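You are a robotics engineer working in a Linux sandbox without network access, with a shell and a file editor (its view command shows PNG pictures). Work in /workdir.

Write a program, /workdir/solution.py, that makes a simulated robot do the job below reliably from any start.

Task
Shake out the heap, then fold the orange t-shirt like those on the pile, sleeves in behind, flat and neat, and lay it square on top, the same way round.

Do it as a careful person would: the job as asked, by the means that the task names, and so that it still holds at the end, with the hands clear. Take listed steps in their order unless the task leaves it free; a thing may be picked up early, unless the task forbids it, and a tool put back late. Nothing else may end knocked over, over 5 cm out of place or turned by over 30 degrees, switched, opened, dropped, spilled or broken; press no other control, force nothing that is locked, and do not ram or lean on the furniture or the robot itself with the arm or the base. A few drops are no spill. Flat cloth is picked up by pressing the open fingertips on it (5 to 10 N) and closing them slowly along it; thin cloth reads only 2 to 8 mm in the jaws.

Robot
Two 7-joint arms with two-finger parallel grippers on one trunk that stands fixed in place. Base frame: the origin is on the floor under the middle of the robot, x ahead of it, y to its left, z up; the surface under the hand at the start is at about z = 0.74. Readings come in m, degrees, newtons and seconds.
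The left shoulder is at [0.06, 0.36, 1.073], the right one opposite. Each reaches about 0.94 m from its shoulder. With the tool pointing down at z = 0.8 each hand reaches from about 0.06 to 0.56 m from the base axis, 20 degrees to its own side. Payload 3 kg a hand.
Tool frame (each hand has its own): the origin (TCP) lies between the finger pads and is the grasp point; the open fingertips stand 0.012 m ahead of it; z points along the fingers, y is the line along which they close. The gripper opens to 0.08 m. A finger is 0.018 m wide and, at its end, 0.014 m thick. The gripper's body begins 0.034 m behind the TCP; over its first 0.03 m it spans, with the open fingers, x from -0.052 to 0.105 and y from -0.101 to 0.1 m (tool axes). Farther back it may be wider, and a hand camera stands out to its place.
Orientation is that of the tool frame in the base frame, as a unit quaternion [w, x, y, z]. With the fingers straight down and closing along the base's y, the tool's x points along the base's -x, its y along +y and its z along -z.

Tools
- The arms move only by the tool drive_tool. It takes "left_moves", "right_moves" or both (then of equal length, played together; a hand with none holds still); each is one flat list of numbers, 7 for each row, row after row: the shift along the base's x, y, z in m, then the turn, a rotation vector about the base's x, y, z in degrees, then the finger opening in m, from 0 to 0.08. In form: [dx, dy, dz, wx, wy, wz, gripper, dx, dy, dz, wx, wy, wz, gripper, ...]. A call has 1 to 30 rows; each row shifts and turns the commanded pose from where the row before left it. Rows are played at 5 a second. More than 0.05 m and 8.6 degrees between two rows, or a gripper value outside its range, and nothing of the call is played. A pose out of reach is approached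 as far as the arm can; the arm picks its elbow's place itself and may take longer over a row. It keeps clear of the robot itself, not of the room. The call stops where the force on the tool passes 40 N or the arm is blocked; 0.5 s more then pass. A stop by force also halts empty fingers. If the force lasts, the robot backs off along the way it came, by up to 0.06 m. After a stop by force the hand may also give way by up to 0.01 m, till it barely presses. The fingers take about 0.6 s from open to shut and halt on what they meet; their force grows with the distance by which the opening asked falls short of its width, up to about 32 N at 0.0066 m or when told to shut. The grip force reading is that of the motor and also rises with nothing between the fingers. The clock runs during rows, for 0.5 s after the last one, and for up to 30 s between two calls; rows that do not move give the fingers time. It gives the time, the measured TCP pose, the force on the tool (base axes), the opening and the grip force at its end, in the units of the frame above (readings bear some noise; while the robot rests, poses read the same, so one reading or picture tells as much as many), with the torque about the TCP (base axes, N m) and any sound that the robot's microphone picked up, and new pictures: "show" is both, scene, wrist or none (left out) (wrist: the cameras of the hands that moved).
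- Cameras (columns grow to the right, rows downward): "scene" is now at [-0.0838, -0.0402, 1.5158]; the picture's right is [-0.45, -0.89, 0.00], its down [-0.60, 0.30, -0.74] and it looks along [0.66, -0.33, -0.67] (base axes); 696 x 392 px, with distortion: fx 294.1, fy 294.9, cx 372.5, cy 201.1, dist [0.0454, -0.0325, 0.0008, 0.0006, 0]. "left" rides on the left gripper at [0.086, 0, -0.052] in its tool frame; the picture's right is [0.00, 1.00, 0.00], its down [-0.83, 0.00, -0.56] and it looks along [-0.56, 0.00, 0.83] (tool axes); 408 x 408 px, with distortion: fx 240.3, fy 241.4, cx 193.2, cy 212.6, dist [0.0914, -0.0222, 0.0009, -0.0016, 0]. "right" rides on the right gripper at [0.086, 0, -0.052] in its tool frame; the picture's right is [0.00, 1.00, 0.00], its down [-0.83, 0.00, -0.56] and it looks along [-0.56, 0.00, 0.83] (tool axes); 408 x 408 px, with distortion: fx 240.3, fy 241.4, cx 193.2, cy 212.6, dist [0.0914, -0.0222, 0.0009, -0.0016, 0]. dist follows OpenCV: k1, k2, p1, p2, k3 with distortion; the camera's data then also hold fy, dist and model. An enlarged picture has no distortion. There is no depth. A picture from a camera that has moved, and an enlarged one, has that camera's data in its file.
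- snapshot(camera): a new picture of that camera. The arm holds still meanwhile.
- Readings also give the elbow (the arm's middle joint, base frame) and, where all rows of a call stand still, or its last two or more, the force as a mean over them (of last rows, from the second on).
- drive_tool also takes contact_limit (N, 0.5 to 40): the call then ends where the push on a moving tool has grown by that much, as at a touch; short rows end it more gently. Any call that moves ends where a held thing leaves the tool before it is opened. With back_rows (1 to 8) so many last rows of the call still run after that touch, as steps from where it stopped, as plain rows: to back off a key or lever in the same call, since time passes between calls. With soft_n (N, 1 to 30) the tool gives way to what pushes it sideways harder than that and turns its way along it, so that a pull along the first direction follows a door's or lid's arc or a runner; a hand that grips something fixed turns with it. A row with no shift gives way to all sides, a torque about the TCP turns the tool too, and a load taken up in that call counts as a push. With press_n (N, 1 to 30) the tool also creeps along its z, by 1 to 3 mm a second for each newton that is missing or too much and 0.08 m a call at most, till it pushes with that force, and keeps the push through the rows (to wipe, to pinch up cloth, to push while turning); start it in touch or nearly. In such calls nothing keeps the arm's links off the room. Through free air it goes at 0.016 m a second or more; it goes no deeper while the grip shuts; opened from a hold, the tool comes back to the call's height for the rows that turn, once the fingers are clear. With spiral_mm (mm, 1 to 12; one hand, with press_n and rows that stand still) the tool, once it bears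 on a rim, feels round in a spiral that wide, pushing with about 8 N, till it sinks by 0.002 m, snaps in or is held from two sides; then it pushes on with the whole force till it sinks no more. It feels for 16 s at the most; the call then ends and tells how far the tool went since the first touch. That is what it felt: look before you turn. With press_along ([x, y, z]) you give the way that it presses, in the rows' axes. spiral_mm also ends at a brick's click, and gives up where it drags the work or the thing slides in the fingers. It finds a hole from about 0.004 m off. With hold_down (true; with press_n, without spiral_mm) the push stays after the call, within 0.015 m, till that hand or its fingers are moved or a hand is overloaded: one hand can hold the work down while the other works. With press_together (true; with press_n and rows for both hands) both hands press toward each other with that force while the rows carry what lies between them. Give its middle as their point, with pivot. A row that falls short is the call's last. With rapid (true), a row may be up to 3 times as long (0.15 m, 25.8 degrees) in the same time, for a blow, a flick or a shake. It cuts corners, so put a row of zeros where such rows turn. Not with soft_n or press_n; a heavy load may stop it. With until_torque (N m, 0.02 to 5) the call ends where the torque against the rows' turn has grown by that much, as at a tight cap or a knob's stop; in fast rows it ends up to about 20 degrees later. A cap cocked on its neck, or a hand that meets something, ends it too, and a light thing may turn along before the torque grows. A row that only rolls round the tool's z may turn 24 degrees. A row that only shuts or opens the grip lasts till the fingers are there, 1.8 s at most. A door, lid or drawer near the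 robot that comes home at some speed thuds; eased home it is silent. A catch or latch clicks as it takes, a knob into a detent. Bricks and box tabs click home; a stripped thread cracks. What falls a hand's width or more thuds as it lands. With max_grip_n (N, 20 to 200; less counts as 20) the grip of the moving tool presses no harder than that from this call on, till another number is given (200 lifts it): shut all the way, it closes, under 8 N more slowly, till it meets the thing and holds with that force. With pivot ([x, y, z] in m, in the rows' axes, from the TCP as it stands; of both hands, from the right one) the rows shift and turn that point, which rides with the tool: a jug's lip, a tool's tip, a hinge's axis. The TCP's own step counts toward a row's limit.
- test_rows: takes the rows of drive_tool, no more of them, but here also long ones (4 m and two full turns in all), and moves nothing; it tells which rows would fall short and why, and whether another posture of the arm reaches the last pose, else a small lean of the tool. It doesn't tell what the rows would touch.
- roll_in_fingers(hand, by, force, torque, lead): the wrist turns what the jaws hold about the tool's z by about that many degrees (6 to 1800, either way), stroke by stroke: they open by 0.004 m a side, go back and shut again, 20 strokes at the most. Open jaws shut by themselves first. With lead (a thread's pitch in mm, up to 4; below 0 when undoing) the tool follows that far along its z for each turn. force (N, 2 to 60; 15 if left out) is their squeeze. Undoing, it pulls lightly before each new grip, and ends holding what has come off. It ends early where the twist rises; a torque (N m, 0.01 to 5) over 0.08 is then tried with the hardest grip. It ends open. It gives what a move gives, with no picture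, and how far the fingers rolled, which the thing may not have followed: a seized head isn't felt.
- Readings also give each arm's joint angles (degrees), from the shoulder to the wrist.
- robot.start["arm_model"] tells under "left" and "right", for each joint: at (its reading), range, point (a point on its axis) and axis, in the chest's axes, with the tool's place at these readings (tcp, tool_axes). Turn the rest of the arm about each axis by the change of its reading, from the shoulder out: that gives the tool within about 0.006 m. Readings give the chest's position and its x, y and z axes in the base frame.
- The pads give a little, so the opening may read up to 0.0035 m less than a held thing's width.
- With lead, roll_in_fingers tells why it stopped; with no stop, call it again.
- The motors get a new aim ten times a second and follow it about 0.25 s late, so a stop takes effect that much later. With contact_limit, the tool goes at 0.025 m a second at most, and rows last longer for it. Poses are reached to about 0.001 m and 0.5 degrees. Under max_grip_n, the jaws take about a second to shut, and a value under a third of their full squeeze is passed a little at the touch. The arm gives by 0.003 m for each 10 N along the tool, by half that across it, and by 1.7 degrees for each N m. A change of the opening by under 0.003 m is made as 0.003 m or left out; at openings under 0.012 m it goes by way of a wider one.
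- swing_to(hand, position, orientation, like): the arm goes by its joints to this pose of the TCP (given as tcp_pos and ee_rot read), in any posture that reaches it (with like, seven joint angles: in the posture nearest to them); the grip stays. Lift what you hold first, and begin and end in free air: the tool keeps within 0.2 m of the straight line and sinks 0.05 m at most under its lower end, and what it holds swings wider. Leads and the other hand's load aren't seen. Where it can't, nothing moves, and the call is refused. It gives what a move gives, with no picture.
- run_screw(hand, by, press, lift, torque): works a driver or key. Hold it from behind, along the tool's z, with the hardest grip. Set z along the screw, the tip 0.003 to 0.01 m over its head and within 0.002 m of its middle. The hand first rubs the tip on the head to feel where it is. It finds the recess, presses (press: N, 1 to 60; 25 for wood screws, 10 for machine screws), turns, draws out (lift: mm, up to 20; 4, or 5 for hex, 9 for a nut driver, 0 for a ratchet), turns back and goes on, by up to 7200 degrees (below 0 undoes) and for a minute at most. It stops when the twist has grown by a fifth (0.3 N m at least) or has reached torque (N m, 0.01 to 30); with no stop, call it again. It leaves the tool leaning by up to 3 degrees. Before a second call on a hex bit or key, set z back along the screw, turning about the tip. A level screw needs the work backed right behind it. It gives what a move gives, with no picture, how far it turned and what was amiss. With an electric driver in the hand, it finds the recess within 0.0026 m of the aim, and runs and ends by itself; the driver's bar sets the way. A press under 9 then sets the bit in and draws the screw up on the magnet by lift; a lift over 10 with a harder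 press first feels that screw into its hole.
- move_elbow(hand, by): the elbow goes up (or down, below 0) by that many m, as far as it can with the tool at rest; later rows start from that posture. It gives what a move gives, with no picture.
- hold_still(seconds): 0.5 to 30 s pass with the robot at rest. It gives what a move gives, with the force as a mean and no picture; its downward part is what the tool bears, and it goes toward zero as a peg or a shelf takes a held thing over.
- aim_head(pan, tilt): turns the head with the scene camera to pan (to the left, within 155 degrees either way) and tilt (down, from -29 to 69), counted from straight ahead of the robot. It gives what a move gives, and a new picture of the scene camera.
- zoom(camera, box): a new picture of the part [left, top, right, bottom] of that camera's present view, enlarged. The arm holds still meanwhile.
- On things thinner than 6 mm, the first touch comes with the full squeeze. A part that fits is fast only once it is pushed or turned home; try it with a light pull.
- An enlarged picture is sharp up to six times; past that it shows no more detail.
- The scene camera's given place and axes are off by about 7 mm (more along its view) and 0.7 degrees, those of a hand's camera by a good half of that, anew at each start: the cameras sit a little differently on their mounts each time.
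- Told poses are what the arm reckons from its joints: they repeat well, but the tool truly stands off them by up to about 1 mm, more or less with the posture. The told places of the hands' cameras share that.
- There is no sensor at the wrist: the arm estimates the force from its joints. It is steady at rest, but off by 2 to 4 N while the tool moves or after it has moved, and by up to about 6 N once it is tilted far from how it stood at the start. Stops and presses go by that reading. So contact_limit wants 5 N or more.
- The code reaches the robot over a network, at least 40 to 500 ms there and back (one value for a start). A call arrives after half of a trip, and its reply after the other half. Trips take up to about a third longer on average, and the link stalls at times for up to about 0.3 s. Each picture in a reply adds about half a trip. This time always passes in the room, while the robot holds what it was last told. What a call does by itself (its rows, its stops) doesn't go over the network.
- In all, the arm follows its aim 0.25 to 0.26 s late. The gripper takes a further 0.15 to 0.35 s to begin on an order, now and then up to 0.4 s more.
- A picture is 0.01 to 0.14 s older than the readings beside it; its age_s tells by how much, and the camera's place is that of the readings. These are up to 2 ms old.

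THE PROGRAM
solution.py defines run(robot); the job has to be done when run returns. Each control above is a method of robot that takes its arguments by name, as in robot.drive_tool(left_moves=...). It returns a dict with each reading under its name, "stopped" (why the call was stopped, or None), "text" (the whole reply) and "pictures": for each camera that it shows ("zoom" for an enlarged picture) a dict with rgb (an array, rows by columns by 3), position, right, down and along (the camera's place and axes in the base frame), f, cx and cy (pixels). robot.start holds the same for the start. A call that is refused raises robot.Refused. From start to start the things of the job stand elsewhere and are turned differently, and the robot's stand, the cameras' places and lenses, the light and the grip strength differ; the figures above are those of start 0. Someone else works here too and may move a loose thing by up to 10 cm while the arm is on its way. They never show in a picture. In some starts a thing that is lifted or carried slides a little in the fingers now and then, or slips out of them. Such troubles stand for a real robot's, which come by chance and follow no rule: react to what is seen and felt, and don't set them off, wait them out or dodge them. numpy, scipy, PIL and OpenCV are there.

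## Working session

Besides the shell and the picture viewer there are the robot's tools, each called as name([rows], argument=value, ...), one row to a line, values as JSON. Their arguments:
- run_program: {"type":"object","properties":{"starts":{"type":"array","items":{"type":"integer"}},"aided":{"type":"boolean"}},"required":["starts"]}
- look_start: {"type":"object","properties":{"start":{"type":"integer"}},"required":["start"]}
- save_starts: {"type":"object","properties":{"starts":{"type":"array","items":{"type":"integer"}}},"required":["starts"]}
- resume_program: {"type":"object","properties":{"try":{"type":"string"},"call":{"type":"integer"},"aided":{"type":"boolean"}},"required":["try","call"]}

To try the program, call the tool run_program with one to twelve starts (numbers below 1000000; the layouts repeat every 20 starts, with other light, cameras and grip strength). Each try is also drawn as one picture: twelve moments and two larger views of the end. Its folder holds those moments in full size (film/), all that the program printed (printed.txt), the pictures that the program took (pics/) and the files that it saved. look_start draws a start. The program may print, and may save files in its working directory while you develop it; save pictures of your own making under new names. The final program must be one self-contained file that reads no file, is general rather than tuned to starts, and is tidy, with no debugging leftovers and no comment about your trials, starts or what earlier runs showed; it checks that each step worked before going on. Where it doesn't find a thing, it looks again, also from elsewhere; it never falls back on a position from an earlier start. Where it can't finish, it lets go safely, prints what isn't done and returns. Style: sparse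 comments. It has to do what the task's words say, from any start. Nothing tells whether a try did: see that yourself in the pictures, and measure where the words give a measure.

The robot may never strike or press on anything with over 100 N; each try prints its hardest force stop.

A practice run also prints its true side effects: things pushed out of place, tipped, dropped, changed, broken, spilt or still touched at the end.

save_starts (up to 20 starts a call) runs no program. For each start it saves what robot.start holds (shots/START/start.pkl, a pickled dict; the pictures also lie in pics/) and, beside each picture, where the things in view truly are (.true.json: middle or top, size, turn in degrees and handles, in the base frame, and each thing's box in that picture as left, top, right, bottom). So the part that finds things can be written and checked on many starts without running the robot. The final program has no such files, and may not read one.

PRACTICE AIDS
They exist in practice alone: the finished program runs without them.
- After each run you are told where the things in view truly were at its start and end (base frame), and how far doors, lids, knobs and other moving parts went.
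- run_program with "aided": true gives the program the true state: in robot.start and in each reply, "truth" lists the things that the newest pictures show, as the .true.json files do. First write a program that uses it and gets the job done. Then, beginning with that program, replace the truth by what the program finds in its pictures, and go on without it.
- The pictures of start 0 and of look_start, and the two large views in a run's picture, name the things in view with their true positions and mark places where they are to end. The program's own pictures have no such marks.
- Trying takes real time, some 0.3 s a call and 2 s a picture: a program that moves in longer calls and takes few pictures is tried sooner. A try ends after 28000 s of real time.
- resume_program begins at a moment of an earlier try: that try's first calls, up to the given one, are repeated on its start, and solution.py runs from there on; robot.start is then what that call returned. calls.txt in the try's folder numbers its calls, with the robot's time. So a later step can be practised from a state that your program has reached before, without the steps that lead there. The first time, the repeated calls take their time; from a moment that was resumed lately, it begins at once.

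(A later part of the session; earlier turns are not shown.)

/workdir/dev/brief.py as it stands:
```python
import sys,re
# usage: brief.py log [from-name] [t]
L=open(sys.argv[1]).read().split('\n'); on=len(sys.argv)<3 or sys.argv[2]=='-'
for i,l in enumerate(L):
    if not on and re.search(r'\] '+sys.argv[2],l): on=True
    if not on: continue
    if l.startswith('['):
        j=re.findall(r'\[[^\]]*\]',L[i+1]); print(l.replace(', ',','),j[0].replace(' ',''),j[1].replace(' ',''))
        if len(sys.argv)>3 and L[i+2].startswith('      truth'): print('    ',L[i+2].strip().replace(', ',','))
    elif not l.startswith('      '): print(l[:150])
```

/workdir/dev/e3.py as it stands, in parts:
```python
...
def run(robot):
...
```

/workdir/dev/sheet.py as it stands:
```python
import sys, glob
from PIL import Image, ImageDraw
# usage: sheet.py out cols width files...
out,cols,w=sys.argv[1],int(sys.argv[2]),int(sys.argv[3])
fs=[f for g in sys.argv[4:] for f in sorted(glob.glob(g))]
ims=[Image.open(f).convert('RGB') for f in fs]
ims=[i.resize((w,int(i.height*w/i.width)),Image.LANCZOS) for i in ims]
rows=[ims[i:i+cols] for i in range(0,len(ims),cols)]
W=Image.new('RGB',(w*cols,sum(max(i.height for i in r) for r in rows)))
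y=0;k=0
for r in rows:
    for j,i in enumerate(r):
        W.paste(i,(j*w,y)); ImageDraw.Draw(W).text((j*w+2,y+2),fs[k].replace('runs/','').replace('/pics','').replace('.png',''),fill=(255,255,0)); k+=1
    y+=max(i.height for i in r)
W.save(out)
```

View /tmp/a.png

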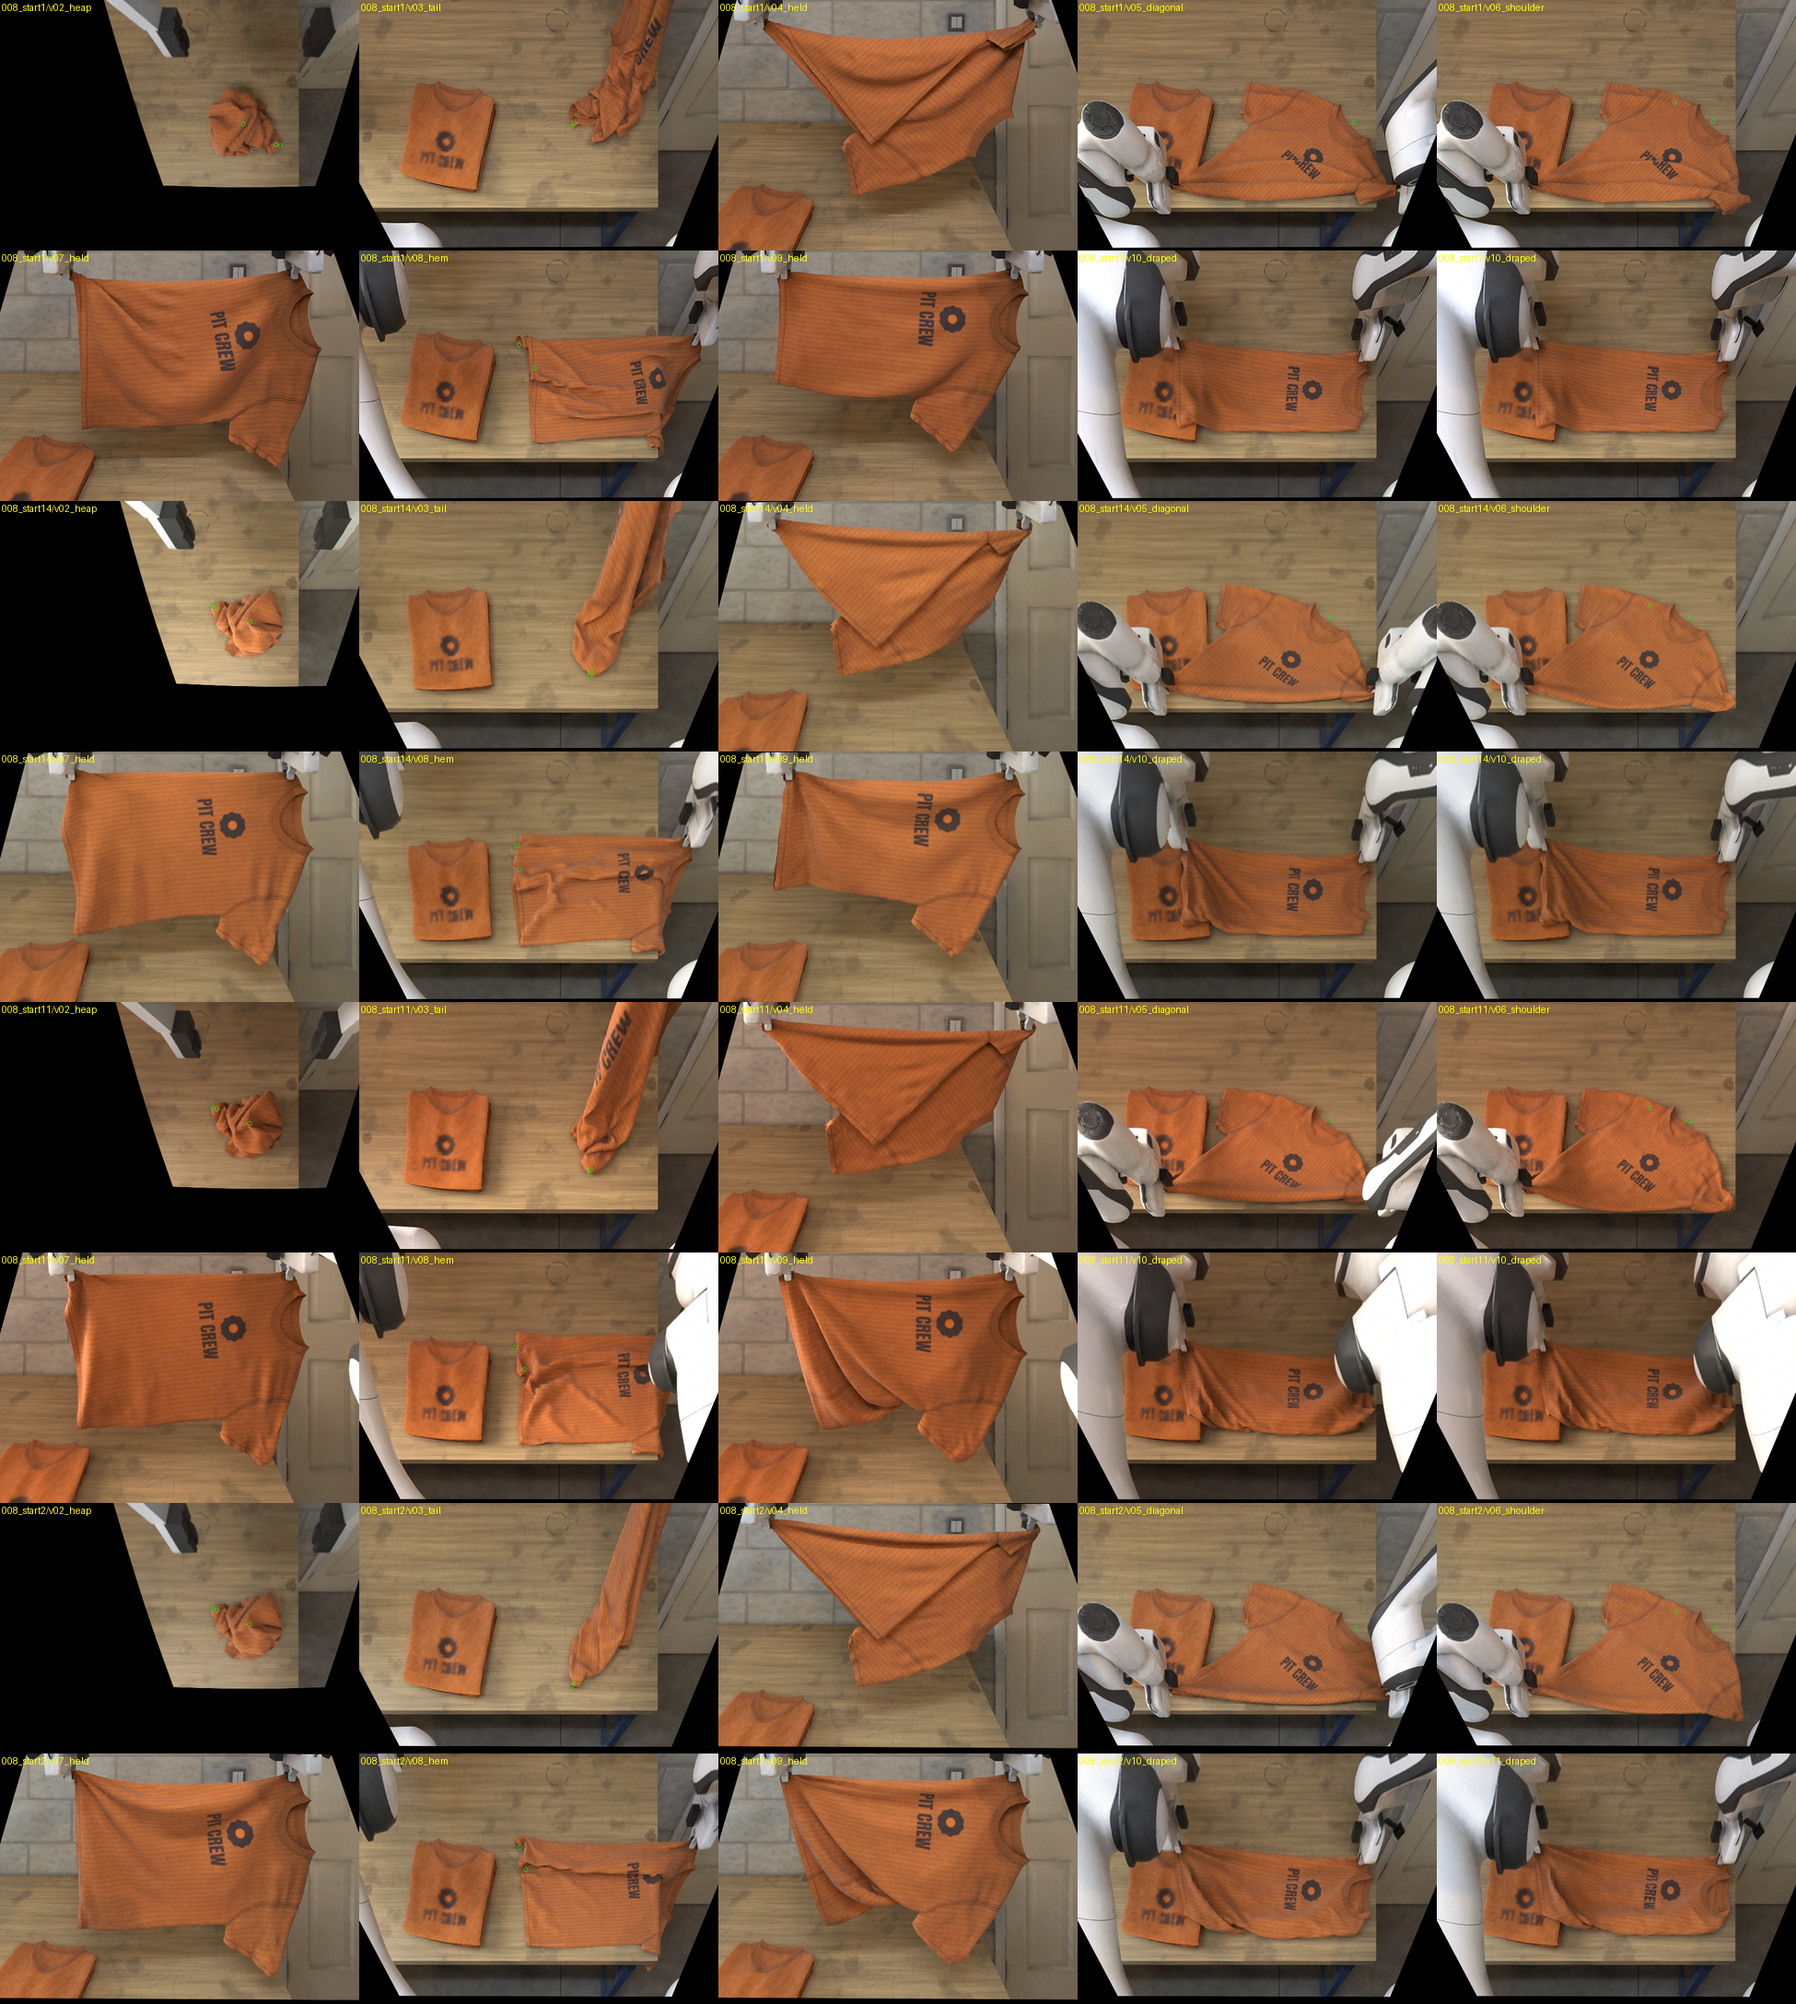

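```bash
cd /workdir; for s in 0 4 14; do python3 dev/brief.py runs/008_start$s/log.txt strip t | grep -A1 -E '\] (strip|pinched|lifted|package|flung)' | grep -v '^--' | cut -c1-135; done; for s in 0 1 3 4 6 8 2 5 7 10 11 14; do echo -n "$s: "; grep -A4 '\] hem' runs/008_start$s/log.txt | grep pinched | cut -c1-90; done; python3 - <<'E'
import glob,subprocess
fs=[sorted(glob.glob(f'runs/008_start{s}/v*held.png'))[-1] for s in (0,1,3,4,6,8,2,5,7,10,11,14)]
subprocess.run(['python3','dev/sheet.py','/tmp/a.png','4','490']+fs)
E
grep -n -E 'zoom|aim' runs/008_start1/calls.txt | tail -12; grep -n -E 'zoom|aim' runs/008_start6/calls.txt | tail -4;  grep -E '\] strip' runs/008_start{1,6}/log.txt
```

```text
[158.1] strip: l [0.45,0.579,1.07] o=0.08 r [0.451,-0.58,1.07] o=0.08 [-52,-18,21,137,7,60,-35] [-30,-17,1,137,0,60,-30]
     truth [[0.516,0.287,0.781],[0.442,0.361,0.793],[0.637,-0.133,0.741],[0.51,-0.249,0.744]] neck [0.559,-0.312,0.742] open 0.51 top 0
[171.8] pinched: l [0.698,0.029,0.756] o=0.0038 r [0.476,0.035,0.757] o=0.0048 [-3,66,42,78,-49,54,-130] [17,40,24,118,-34,28,68]
     truth [[0.522,0.274,0.781],[0.453,0.35,0.792],[0.637,-0.116,0.741],[0.512,-0.23,0.744]] neck [0.561,-0.291,0.742] open 0.48 top 0.
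[176.2] lifted: l [0.697,-0.057,1.042] o=0.0035 r [0.476,-0.058,1.057] o=0.0047 [-9,73,91,68,-79,89,-121] [-3,-6,39,126,4,59,34]
     truth [[0.628,-0.008,0.741],[0.447,0.041,0.75],[0.488,-0.047,0.833],[0.601,-0.047,0.741]] neck [0.544,-0.152,0.742] open 0.16 top 
[182.4] package: l [0.482,0.491,1.168] o=0.0029 r [0.463,0.271,1.17] o=0.0044 [-109,83,128,134,-66,95,-64] [30,17,29,101,-45,20,6]
     truth [[0.459,0.466,0.84],[0.452,0.278,0.837],[0.471,0.313,0.961],[0.472,0.459,0.831]] neck [0.471,0.334,0.843] open 0.09 top 1.18
[184.1] flung: l [0.612,0.48,0.901] o=0.0029 r [0.594,0.259,0.903] o=0.0043 [-95,85,88,129,-96,69,-59] [35,55,24,68,-44,47,-12]
     truth [[0.771,0.455,0.758],[0.765,0.293,0.755],[0.714,0.285,0.79],[0.807,0.43,0.741]] neck [0.81,0.319,0.742] open 0.23 top 0.908
[145.9] strip: l [0.451,0.579,1.071] o=0.0796 r [0.45,-0.58,1.07] o=0.08 [29,-29,-53,136,-25,65,-9] [-27,-17,-2,137,0,60,-29]
     truth [[0.571,0.287,0.783],[0.45,0.346,0.782],[0.641,-0.145,0.741],[0.512,-0.248,0.756]] neck [0.549,-0.32,0.742] open 0.51 top 0.
[162.4] pinched: l [0.701,0.021,0.756] o=0.0024 r [0.474,0.028,0.756] o=0.0 [1,65,37,77,-43,52,-133] [17,39,24,119,-33,28,67]
     truth [[0.576,0.279,0.783],[0.45,0.343,0.784],[0.642,-0.137,0.741],[0.515,-0.242,0.756]] neck [0.553,-0.313,0.742] open 0.51 top 0
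[170.1] pinched: l [0.7,0.021,0.782] o=0.0024 r [0.474,0.027,0.757] o=0.0024 [0,62,38,78,-42,55,-134] [18,39,23,120,-32,28,66]
     truth [[0.576,0.279,0.783],[0.451,0.342,0.786],[0.642,-0.135,0.741],[0.515,-0.239,0.756]] neck [0.552,-0.31,0.742] open 0.5 top 0.
[175.0] lifted: l [0.7,-0.086,1.098] o=0.0024 r [0.473,-0.083,1.111] o=0.0024 [-10,72,95,71,-84,82,-118] [-1,-12,33,124,7,66,30]
     truth [[0.693,-0.085,0.765],[0.531,-0.014,0.774],[0.444,-0.053,0.833],[0.718,-0.1,0.748]] neck [0.545,-0.135,0.742] open 0.12 top 
[181.6] package: l [0.52,0.489,1.169] o=0.0024 r [0.485,0.266,1.169] o=0.0024 [-102,83,125,128,-69,96,-67] [32,18,26,99,-45,19,8]
     truth [[0.513,0.515,0.833],[0.489,0.37,0.848],[0.448,0.25,0.88],[0.535,0.524,0.817]] neck [0.53,0.365,0.782] open 0.13 top 1.18
[183.8] flung: l [0.648,0.468,0.9] o=0.0024 r [0.611,0.245,0.898] o=0.0024 [-88,87,89,122,-96,71,-64] [36,56,22,66,-41,48,-10]
     truth [[0.798,0.46,0.741],[0.767,0.319,0.783],[0.748,0.174,0.741],[0.83,0.472,0.741]] neck [0.757,0.32,0.782] open 0.25 top 0.9
[137.7] strip: l [0.451,0.581,1.07] o=0.0801 r [0.45,-0.58,1.07] o=0.0801 [26,-28,-51,136,-24,64,-10] [95,28,-129,136,24,64,-48]
     truth [[0.575,0.305,0.783],[0.461,0.309,0.781],[0.623,-0.184,0.741],[0.509,-0.22,0.747]] neck [0.573,-0.337,0.742] open 0.52 top 0
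[152.0] pinched: l [0.692,0.008,0.757] o=0.0034 r [0.463,0.01,0.757] o=0.0056 [8,61,28,78,-34,48,-134] [101,58,-56,120,72,47,-2]
     truth [[0.584,0.291,0.785],[0.463,0.307,0.781],[0.622,-0.172,0.741],[0.508,-0.205,0.748]] neck [0.57,-0.32,0.742] open 0.49 top 0.
[157.8] lifted: l [0.693,-0.114,1.139] o=0.0031 r [0.462,-0.109,1.13] o=0.005 [-8,68,94,70,-83,77,-115] [133,42,-117,123,37,81,3]
     truth [[0.694,-0.113,0.809],[0.445,-0.092,0.803],[0.505,-0.09,0.87],[0.677,-0.124,0.819]] neck [0.583,-0.139,0.784] open 0.11 top 
[165.1] package: l [0.368,0.461,1.168] o=0.0028 r [0.38,0.231,1.168] o=0.0048 [-125,88,140,149,-54,96,-56] [143,24,-86,114,28,27,-48]
     truth [[0.366,0.469,0.834],[0.371,0.226,0.849],[0.358,0.279,0.918],[0.371,0.445,0.846]] neck [0.388,0.334,0.824] open 0.1 top 1.17
[167.3] flung: l [0.557,0.473,0.899] o=0.0028 r [0.57,0.243,0.9] o=0.0048 [-102,75,87,139,-94,63,-47] [86,60,-50,78,42,43,-59]
     truth [[0.747,0.478,0.768],[0.737,0.224,0.774],[0.688,0.291,0.795],[0.748,0.451,0.785]] neck [0.777,0.357,0.743] open 0.25 top 0.9
0: [113.6] pinched: l [0.679, 0.072, 0.754] o=0.0034 r [0.76, -0.531, 0.763] o=0.0038
1: [152.1] pinched: l [0.676, 0.067, 0.755] o=0.0038 r [0.761, -0.502, 0.763] o=0.0036
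3: [115.5] pinched: l [0.677, 0.074, 0.755] o=0.0047 r [0.76, -0.519, 0.764] o=0.0044
4: [116.5] pinched: l [0.677, 0.11, 0.755] o=0.0068 r [0.76, -0.477, 0.763] o=0.0032
6: [142.0] pinched: l [0.676, 0.128, 0.756] o=0.0042 r [0.758, -0.462, 0.764] o=0.0042
8: [136.2] pinched: l [0.679, 0.136, 0.757] o=0.004 r [0.76, -0.463, 0.764] o=0.004
2: [118.7] pinched: l [0.681, 0.098, 0.757] o=0.0033 r [0.76, -0.492, 0.764] o=0.0033
5: [212.9] pinched: l [0.508, 0.09, 0.756] o=0.0042 r [0.42, -0.464, 0.761] o=0.0034
7: [120.2] pinched: l [0.673, 0.082, 0.757] o=0.0029 r [0.76, -0.49, 0.763] o=0.0034
10: [118.1] pinched: l [0.676, 0.123, 0.755] o=0.0039 r [0.76, -0.447, 0.761] o=0.0036
11: [115.7] pinched: l [0.679, 0.102, 0.756] o=0.0023 r [0.759, -0.463, 0.762] o=0.0039
14: [107.9] pinched: l [0.673, 0.121, 0.755] o=0.0034 r [0.761, -0.469, 0.763] o=0.0034
58:58 143.4 s zoom
63:63 159.8 s aim_head
64:64 160.5 s zoom
67:67 165.8 s zoom
69:69 167.7 s zoom
73:73 180.2 s aim_head
74:74 180.8 s zoom
77:77 188.5 s zoom
87:87 223.3 s aim_head
88:88 224.2 s zoom
94:94 239.8 s aim_head
95:95 240.4 s zoom
63:63 155.5 s zoom
67:67 167.7 s aim_head
68:68 168.4 s zoom
71:71 175.2 s zoom
runs/008_start1/log.txt:[188.1] strip: l [0.449, 0.58, 1.07] o=0.0796 r [0.451, -0.58, 1.069] o=0.08
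runs/008_start6/log.txt:[174.7] strip: l [0.449, 0.58, 1.071] o=0.0801 r [0.449, -0.58, 1.07] o=0.0801
```

View /tmp/a.png

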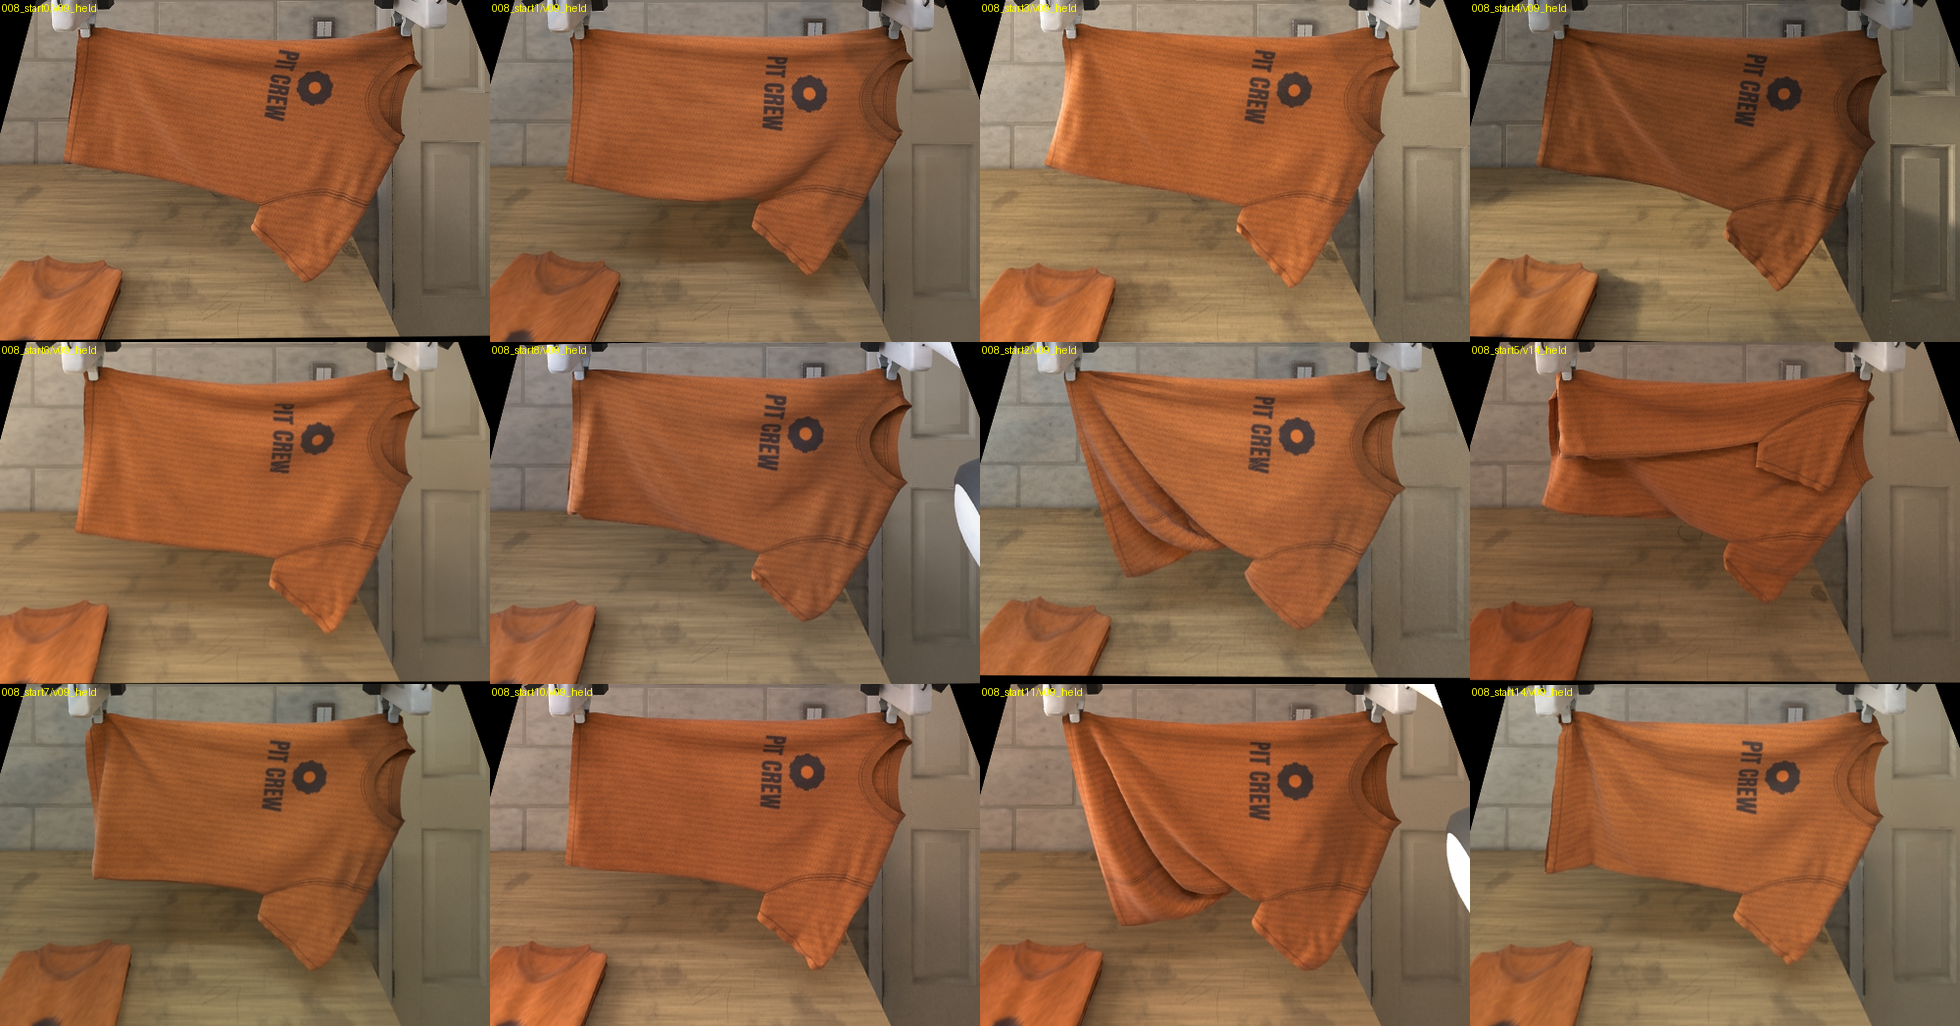

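```bash
cd /workdir; ls; ls dev runs; cat dev/lib.py
```

```text
__pycache__
dev
pics
runs
shots
solution.py
start0
dev:
brief.py
chain.py
col.py
devtools.py
e1.py
e2.py
e2a.py
e3.py
fake.py
fakerun.py
geo.py
lib.py
meas.py
mk.sh
sheet.py
shirt.py

runs:
002_start1
003_start0
004_start0
004_start2
004_start3
004_start5
005_start0
005_start16
005_start19
005_start4
005_start5
005_start7
006_start0
006_start1
006_start10
006_start11
006_start14
006_start2
006_start3
006_start4
006_start5
006_start6
006_start7
006_start8
007_start0
007_start1
007_start2
007_start3
008_start0
008_start1
008_start10
008_start11
008_start14
008_start2
008_start3
008_start4
008_start5
008_start6
008_start7
008_start8
import numpy as np
import cv2
from scipy.ndimage import map_coordinates
from scipy.optimize import least_squares
from scipy.spatial.transform import Rotation as Rot

HANDS = ('left', 'right')
SIDE = {'left': 1, 'right': -1}
OTHER = {'left': 'right', 'right': 'left'}
OPEN = 0.08
TIP = 0.012
UP = np.array([0.0, 0.0, 1.0])
DOWNWARD = Rot.from_euler('y', 180, degrees=True)


class Retry(Exception):
    """A step did not work out."""


def vec(*a):
    return np.array(a, float)


def at(xy, z):
    return vec(xy[0], xy[1], z)


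def norm(v):
    return float(np.linalg.norm(v))


def unit(v):
    return np.asarray(v, float) / max(norm(v), 1e-9)


def heading(v):
    return float(np.degrees(np.arctan2(v[1], v[0])))


def toward(angle):
    return vec(np.cos(np.radians(angle)), np.sin(np.radians(angle)))


def wrap(a):
    return (a + 180) % 360 - 180


# ---------------------------------------------------------------- pictures

def project(pic, points):
    d = np.asarray(points, float) - pic['position']
    z = np.maximum(d @ pic['along'], 1e-3)
    x, y = d @ pic['right'] / z, d @ pic['down'] / z
    k = pic.get('dist')
    if k is not None:
        r2 = np.minimum(x * x + y * y, 2.5)
        g = 1 + k[0] * r2 + k[1] * r2 * r2
        x, y = (x * g + 2 * k[2] * x * y + k[3] * (r2 + 2 * x * x),
                y * g + k[2] * (r2 + 2 * y * y) + 2 * k[3] * x * y)
    return np.stack([pic['cx'] + pic['f'] * x, pic['cy'] + pic.get('fy', pic['f']) * y], -1)


def axes(pic):
    return np.stack([pic['right'], pic['down'], pic['along']], 1)


def remounted(pic, error):
    """The picture with its camera shifted and turned on its mount."""
    old = axes(pic)
    new = old @ Rot.from_rotvec(error[3:]).as_matrix()
    return dict(pic, position=pic['position'] + old @ error[:3], right=new[:, 0], down=new[:, 1], along=new[:, 2])


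def onto_level(eye, points, z):
    """Slides points along their lines of sight to the height z."""
    d = np.asarray(points, float) - eye
    return eye + d * ((z - eye[2]) / d[..., 2:])


class Sheet:
    """A plane sampled as an image."""

    def __init__(self, origin, rows, cols, size, res):
        self.origin, self.rows, self.cols, self.res = origin, rows, cols, res
        self.shape = (int(size[0] / res), int(size[1] / res))
        r, c = np.indices(self.shape)
        self.grid = self.point(np.stack([c, r], -1))

    def point(self, px):
        px = np.asarray(px, float)
        return self.origin + self.res * (px[..., :1] * self.cols + px[..., 1:] * self.rows)

    def pixel(self, p):
        d = np.asarray(p, float) - self.origin
        return np.stack([d @ self.cols, d @ self.rows], -1) / self.res

    def paint(self, pic):
        uv = project(pic, self.grid).astype(np.float32)
        h, w = pic['rgb'].shape[:2]
        seen = (uv[..., 0] >= 0) & (uv[..., 0] <= w - 1) & (uv[..., 1] >= 0) & (uv[..., 1] <= h - 1)
        return cv2.remap(pic['rgb'], uv[..., 0], uv[..., 1], cv2.INTER_LINEAR), seen


def table_sheet(z):
    return Sheet(vec(1.1, 0.7, z), vec(-1, 0, 0), vec(0, -1, 0), (0.9, 1.3), 0.002)


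def redness(rgb):
    im = cv2.GaussianBlur(rgb.astype(np.float32), (0, 0), 0.8)
    return np.log((im[..., 0] + 4) / (im[..., 1] + 4))


def yellowness(rgb):
    im = cv2.GaussianBlur(rgb.astype(np.float32), (0, 0), 1.2)
    return np.log((im[..., 0] + 4) / (im[..., 2] + 4))


def disc(r):
    return cv2.getStructuringElement(cv2.MORPH_ELLIPSE, (2 * r + 1, 2 * r + 1))


def grow(mask, r):
    return cv2.dilate(mask.astype(np.uint8), disc(r)) > 0


def shrink(mask, r):
    return cv2.erode(mask.astype(np.uint8), disc(r)) > 0


def blobs(mask, least):
    _, labels, stats, _ = cv2.connectedComponentsWithStats(mask.astype(np.uint8))
    return [labels == i for i in np.argsort(-stats[1:, 4]) + 1 if stats[i, 4] >= least]


def fill(mask):
    outlines, _ = cv2.findContours(mask.astype(np.uint8), cv2.RETR_EXTERNAL, cv2.CHAIN_APPROX_NONE)
    return cv2.drawContours(np.zeros(mask.shape, np.uint8), outlines, -1, 1, -1) > 0


def outline(mask):
    outlines, _ = cv2.findContours(mask.astype(np.uint8), cv2.RETR_EXTERNAL, cv2.CHAIN_APPROX_NONE)
    return max(outlines, key=len)[:, 0].astype(float)


def wood_grain(sheet, pic):
    """The fine pattern of the bare table top, and where it is seen."""
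    im, seen = sheet.paint(pic)
    red, yellow = redness(im), yellowness(im)
    tinted = seen & (yellow > 0.25)
    level = np.percentile(red[tinted], 35) if tinted.any() else 0.0
    bare = shrink(tinted & (red < level + 0.15), 4)
    grey = np.log(im.astype(np.float32).sum(-1) + 10)
    return cv2.GaussianBlur(grey, (0, 0), 1.2) - cv2.GaussianBlur(grey, (0, 0), 6), bare


def grain_matches(sheet, one, two, half=20, reach=20):
    """Pairs of points on the sheet that show the same spot of the table in two views."""
    (a, bare_a), (b, bare_b) = one, two
    pairs, m = [], half + reach
    for r in range(m, sheet.shape[0] - m, 16):
        for c in range(m, sheet.shape[1] - m, 16):
            window = np.s_[r - half:r + half + 1, c - half:c + half + 1]
            if not (bare_a[window].all() and bare_b[window].mean() > 0.9):
                continue
            score = cv2.matchTemplate(b[r - m:r + m + 1, c - m:c + m + 1], a[window], cv2.TM_CCOEFF_NORMED)
            _, best, _, (x, y) = cv2.minMaxLoc(score)
            if best < 0.6 or not (0 < x < 2 * reach and 0 < y < 2 * reach):
                continue
            (l, _, rr), (u, _, d) = score[y, x - 1:x + 2], score[y - 1:y + 2, x]
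            dx = 0.5 * (l - rr) / min(l + rr - 2 * best, -1e-6)
            dy = 0.5 * (u - d) / min(u + d - 2 * best, -1e-6)
            pairs.append([(c, r), (c + x + dx - reach, r + y + dy - reach)])
    return sheet.point(np.array(pairs).reshape(-1, 2, 2))


def calibrate(head, views, z):
    """Mount errors of the cameras and the table's height, from the grain that they all see."""
    names = ('scene',) + HANDS
    errors = {n: np.zeros(6) for n in names}
    sigma = np.concatenate([[0.006] * 3, [0.01] * 3] + [[0.003] * 3, [0.006] * 3] * 2 + [[0.001]])
    prior = z
    for _ in range(2):
        sheet = table_sheet(z)
        shown = remounted(head, errors['scene'])
        grain = wood_grain(sheet, shown)
        rays = []
        for name, pic in views:
            fixed = remounted(pic, errors[name])
            pairs = grain_matches(sheet, wood_grain(sheet, fixed), grain)
            if len(pairs):
                rays.append((name, pic, (pairs[:, 0] - fixed['position']) @ axes(fixed),
                             (pairs[:, 1] - shown['position']) @ axes(shown)))

        def unpack(x):
            x = x * sigma
            return {n: x[6 * i:6 * i + 6] for i, n in enumerate(names)}, prior + x[-1]

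        def hit(pic, error, dirs, level):
            pic = remounted(pic, error)
            return onto_level(pic['position'], pic['position'] + dirs @ axes(pic).T, level)[:, :2]

        def misfit(x):
            e, level = unpack(x)
            gaps = [(hit(pic, e[n], own, level) - hit(head, e['scene'], heads, level)).ravel() / 0.001
                    for n, pic, own, heads in rays]
            return np.concatenate([0.5 * x] + gaps)

        fit = least_squares(misfit, np.zeros(19), loss='soft_l1')
        errors, z = unpack(fit.x)
    log('calibration', [len(r[2]) for r in rays], np.median(abs(fit.fun[19:])).round(2), round(z, 4), {n: e.round(4).tolist() for n, e in errors.items()})  # dev
    return errors, z


# ------------------------------------------------------------------- arms

class Body:
    """Moves the hands through waypoints and takes corrected pictures."""

    def __init__(self, robot):
        self.robot = robot
        self.state = dict(robot.start)
        self.grip = {h: OPEN if self.state[h + '_opening'] > 0.03 else 0.0 for h in HANDS}
        chest = np.array(self.state['chest position'], float)
        self.shoulder = {h: chest + vec(0.06, 0.36 * SIDE[h], 0) for h in HANDS}
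        self.errors = {n: np.zeros(6) for n in ('scene',) + HANDS}
        self.view = None
        self.gaze = None

    def pos(self, h):
        return np.array(self.state[h + '_tcp_pos'], float)

    def rot(self, h):
        w, x, y, z = self.state[h + '_ee_rot']
        return Rot.from_quat([x, y, z, w])

    def bearing(self, h, p):
        return heading(p[:2] - self.shoulder[h][:2])

    def spin_near(self, h, p, spin, period=360):
        """The equivalent turn of the hand that lies best within the wrist's range."""
        middle = self.bearing(h, p) - SIDE[h] * (45 if period == 360 else 20)
        return middle + (spin - middle + period / 2) % period - period / 2

    def spin(self, h):
        x, y, z, w = (self.rot(h) * DOWNWARD.inv()).as_quat()
        return self.spin_near(h, self.pos(h), np.degrees(2 * np.arctan2(z, w)))

    def lean(self, h, p):
        """How far the fingers must point away from the shoulder for the wrist to reach p."""
        d = p - self.shoulder[h]
        a = np.radians(np.arange(0, 80.0, 0.25))
        span = np.hypot(norm(d[:2]) - 0.207 * np.sin(a) - 0.0885 * np.cos(a), d[2] + 0.207 * np.cos(a) - 0.0885 * np.sin(a))
        easy = np.nonzero(span <= np.interp(d[2], [-0.22, 0.0, 0.3, 0.5], [0.695, 0.655, 0.655, 0.67]))[0]
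        return float(np.degrees(a[easy[0] if len(easy) else np.argmin(span)]))

    def attitude(self, h, p, spin, tilt):
        """Fingers down, turned by spin; tilt is a level vector in degrees toward which they point."""
        out = toward(self.bearing(h, p))
        lean = self.lean(h, p)
        if lean > 0:
            tilt = tilt + out * max(0.0, lean - tilt @ out)
        return Rot.from_rotvec([tilt[1], -tilt[0], 0], degrees=True) * Rot.from_euler('z', spin, degrees=True) * DOWNWARD

    def rows(self, paths, step):
        """paths: hand -> list of dicts with any of p, spin, tilt and grip."""
        rows = {h: [] for h in paths}
        now = {h: dict(p=self.pos(h), spin=self.spin(h), tilt=None, grip=self.grip[h]) for h in paths}
        last = {h: (self.pos(h), self.rot(h)) for h in paths}
        for h, state in now.items():
            z = self.rot(h).as_matrix()[:, 2]
            tilt = unit(z[:2]) * np.degrees(np.arccos(np.clip(-z[2], -1, 1)))
            rest = tilt - toward(self.bearing(h, state['p'])) * self.lean(h, state['p'])
            state['tilt'] = tilt if norm(rest) > 3 else np.zeros(2)
        for i in range(max(len(p) for p in paths.values())):
            goal = {h: {**now[h], **(paths[h][i] if i < len(paths[h]) else {})} for h in paths}

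            def poses(t):
                mixed = {h: [now[h][k] + (goal[h][k] - now[h][k]) * t for k in ('p', 'spin', 'tilt')] for h in paths}
                return {h: (m[0], self.attitude(h, *m)) for h, m in mixed.items()}

            def steps(a, b):
                return {h: (b[h][0] - a[h][0], (b[h][1] * a[h][1].inv()).as_rotvec(degrees=True)) for h in paths}

            def effort(moves, shift, turn):
                return max(max(norm(d) / shift, norm(w) / turn) for d, w in moves.values())

            ts = np.linspace(0, 1, 13)
            fine = [poses(t) for t in ts]
            spent = np.cumsum([0] + [effort(steps(a, b), step, 8.0) + 1e-6 for a, b in zip(fine, fine[1:])])
            for t in np.interp(np.linspace(0, spent[-1], max(1, int(np.ceil(spent[-1] - 0.01))) + 1)[1:], spent, ts):
                moves = steps(last, poses(t))
                parts = max(1, int(np.ceil(effort(moves, 0.0499, 8.55))))
                for h, (d, w) in moves.items():
                    rows[h] += [[*d / parts, *w / parts, goal[h]['grip']]] * parts
                last = poses(t)
            now = goal
        return rows, {h: now[h]['p'] for h in paths}

    def take(self, reply):
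        self.state.update(reply)
        return reply

    def play(self, rows, **options):
        for i in range(0, len(next(iter(rows.values()))), 30):
            moves = {h + '_moves': [float(v) for row in r[i:i + 30] for v in row] for h, r in rows.items()}
            reply = self.take(self.robot.drive_tool(**moves, **options))
            for h, r in rows.items():
                self.grip[h] = r[i:i + 30][-1][6]
            if reply['stopped']:
                log('  stopped:', reply['stopped'])  # dev
                break
        return reply

    def move(self, paths, step=0.047, **options):
        """True when the hands got there."""
        rows, goals = self.rows(paths, step)
        self.play(rows, **options)
        missed = [h for h in goals if norm(goals[h] - self.pos(h)) > 0.012]
        for h in missed:  # dev
            log('  short', h, goals[h].round(3), self.pos(h), self.state[h + '_joint angles'])  # dev
        return not missed

    def dash(self, paths):
        """One row for each waypoint, so that the timing is exact."""
        rows = {h: [] for h in paths}
        for h, path in paths.items():
            p, rot = self.pos(h), self.rot(h)
            for w in path:
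                turned = self.attitude(h, w['p'], w['spin'], w['tilt'])
                turn = (turned * rot.inv()).as_rotvec(degrees=True)
                turn *= min(1.0, 25 / max(norm(turn), 1e-9))
                rows[h].append([*(w['p'] - p), *turn, self.grip[h]])
                p, rot = w['p'], Rot.from_rotvec(turn, degrees=True) * rot
        return self.play(rows, rapid=True)

    def holds(self, h):
        return self.grip[h] == 0 and self.state[h + '_opening'] > 0.0008

    def snap(self, camera):
        return remounted(self.robot.snapshot(camera=camera)['pictures'][camera], self.errors[camera])

    def aim(self, pan, tilt):
        if self.gaze != (pan, tilt):
            self.gaze = (pan, tilt)
            self.view = self.take(self.robot.aim_head(pan=pan, tilt=tilt))['pictures']['scene']

    def zoom(self, points):
        """An enlarged head picture that takes in the points."""
        uv = project(self.view, points)
        size = vec(*self.view['rgb'].shape[1::-1])
        low, high = np.clip(uv.min(0), 0, size - 20), np.clip(uv.max(0), 20, size)
        reply = self.robot.zoom(camera='scene', box=[int(v) for v in (*low, *high)])
        return remounted(reply['pictures']['zoom'], self.errors['scene'])
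```

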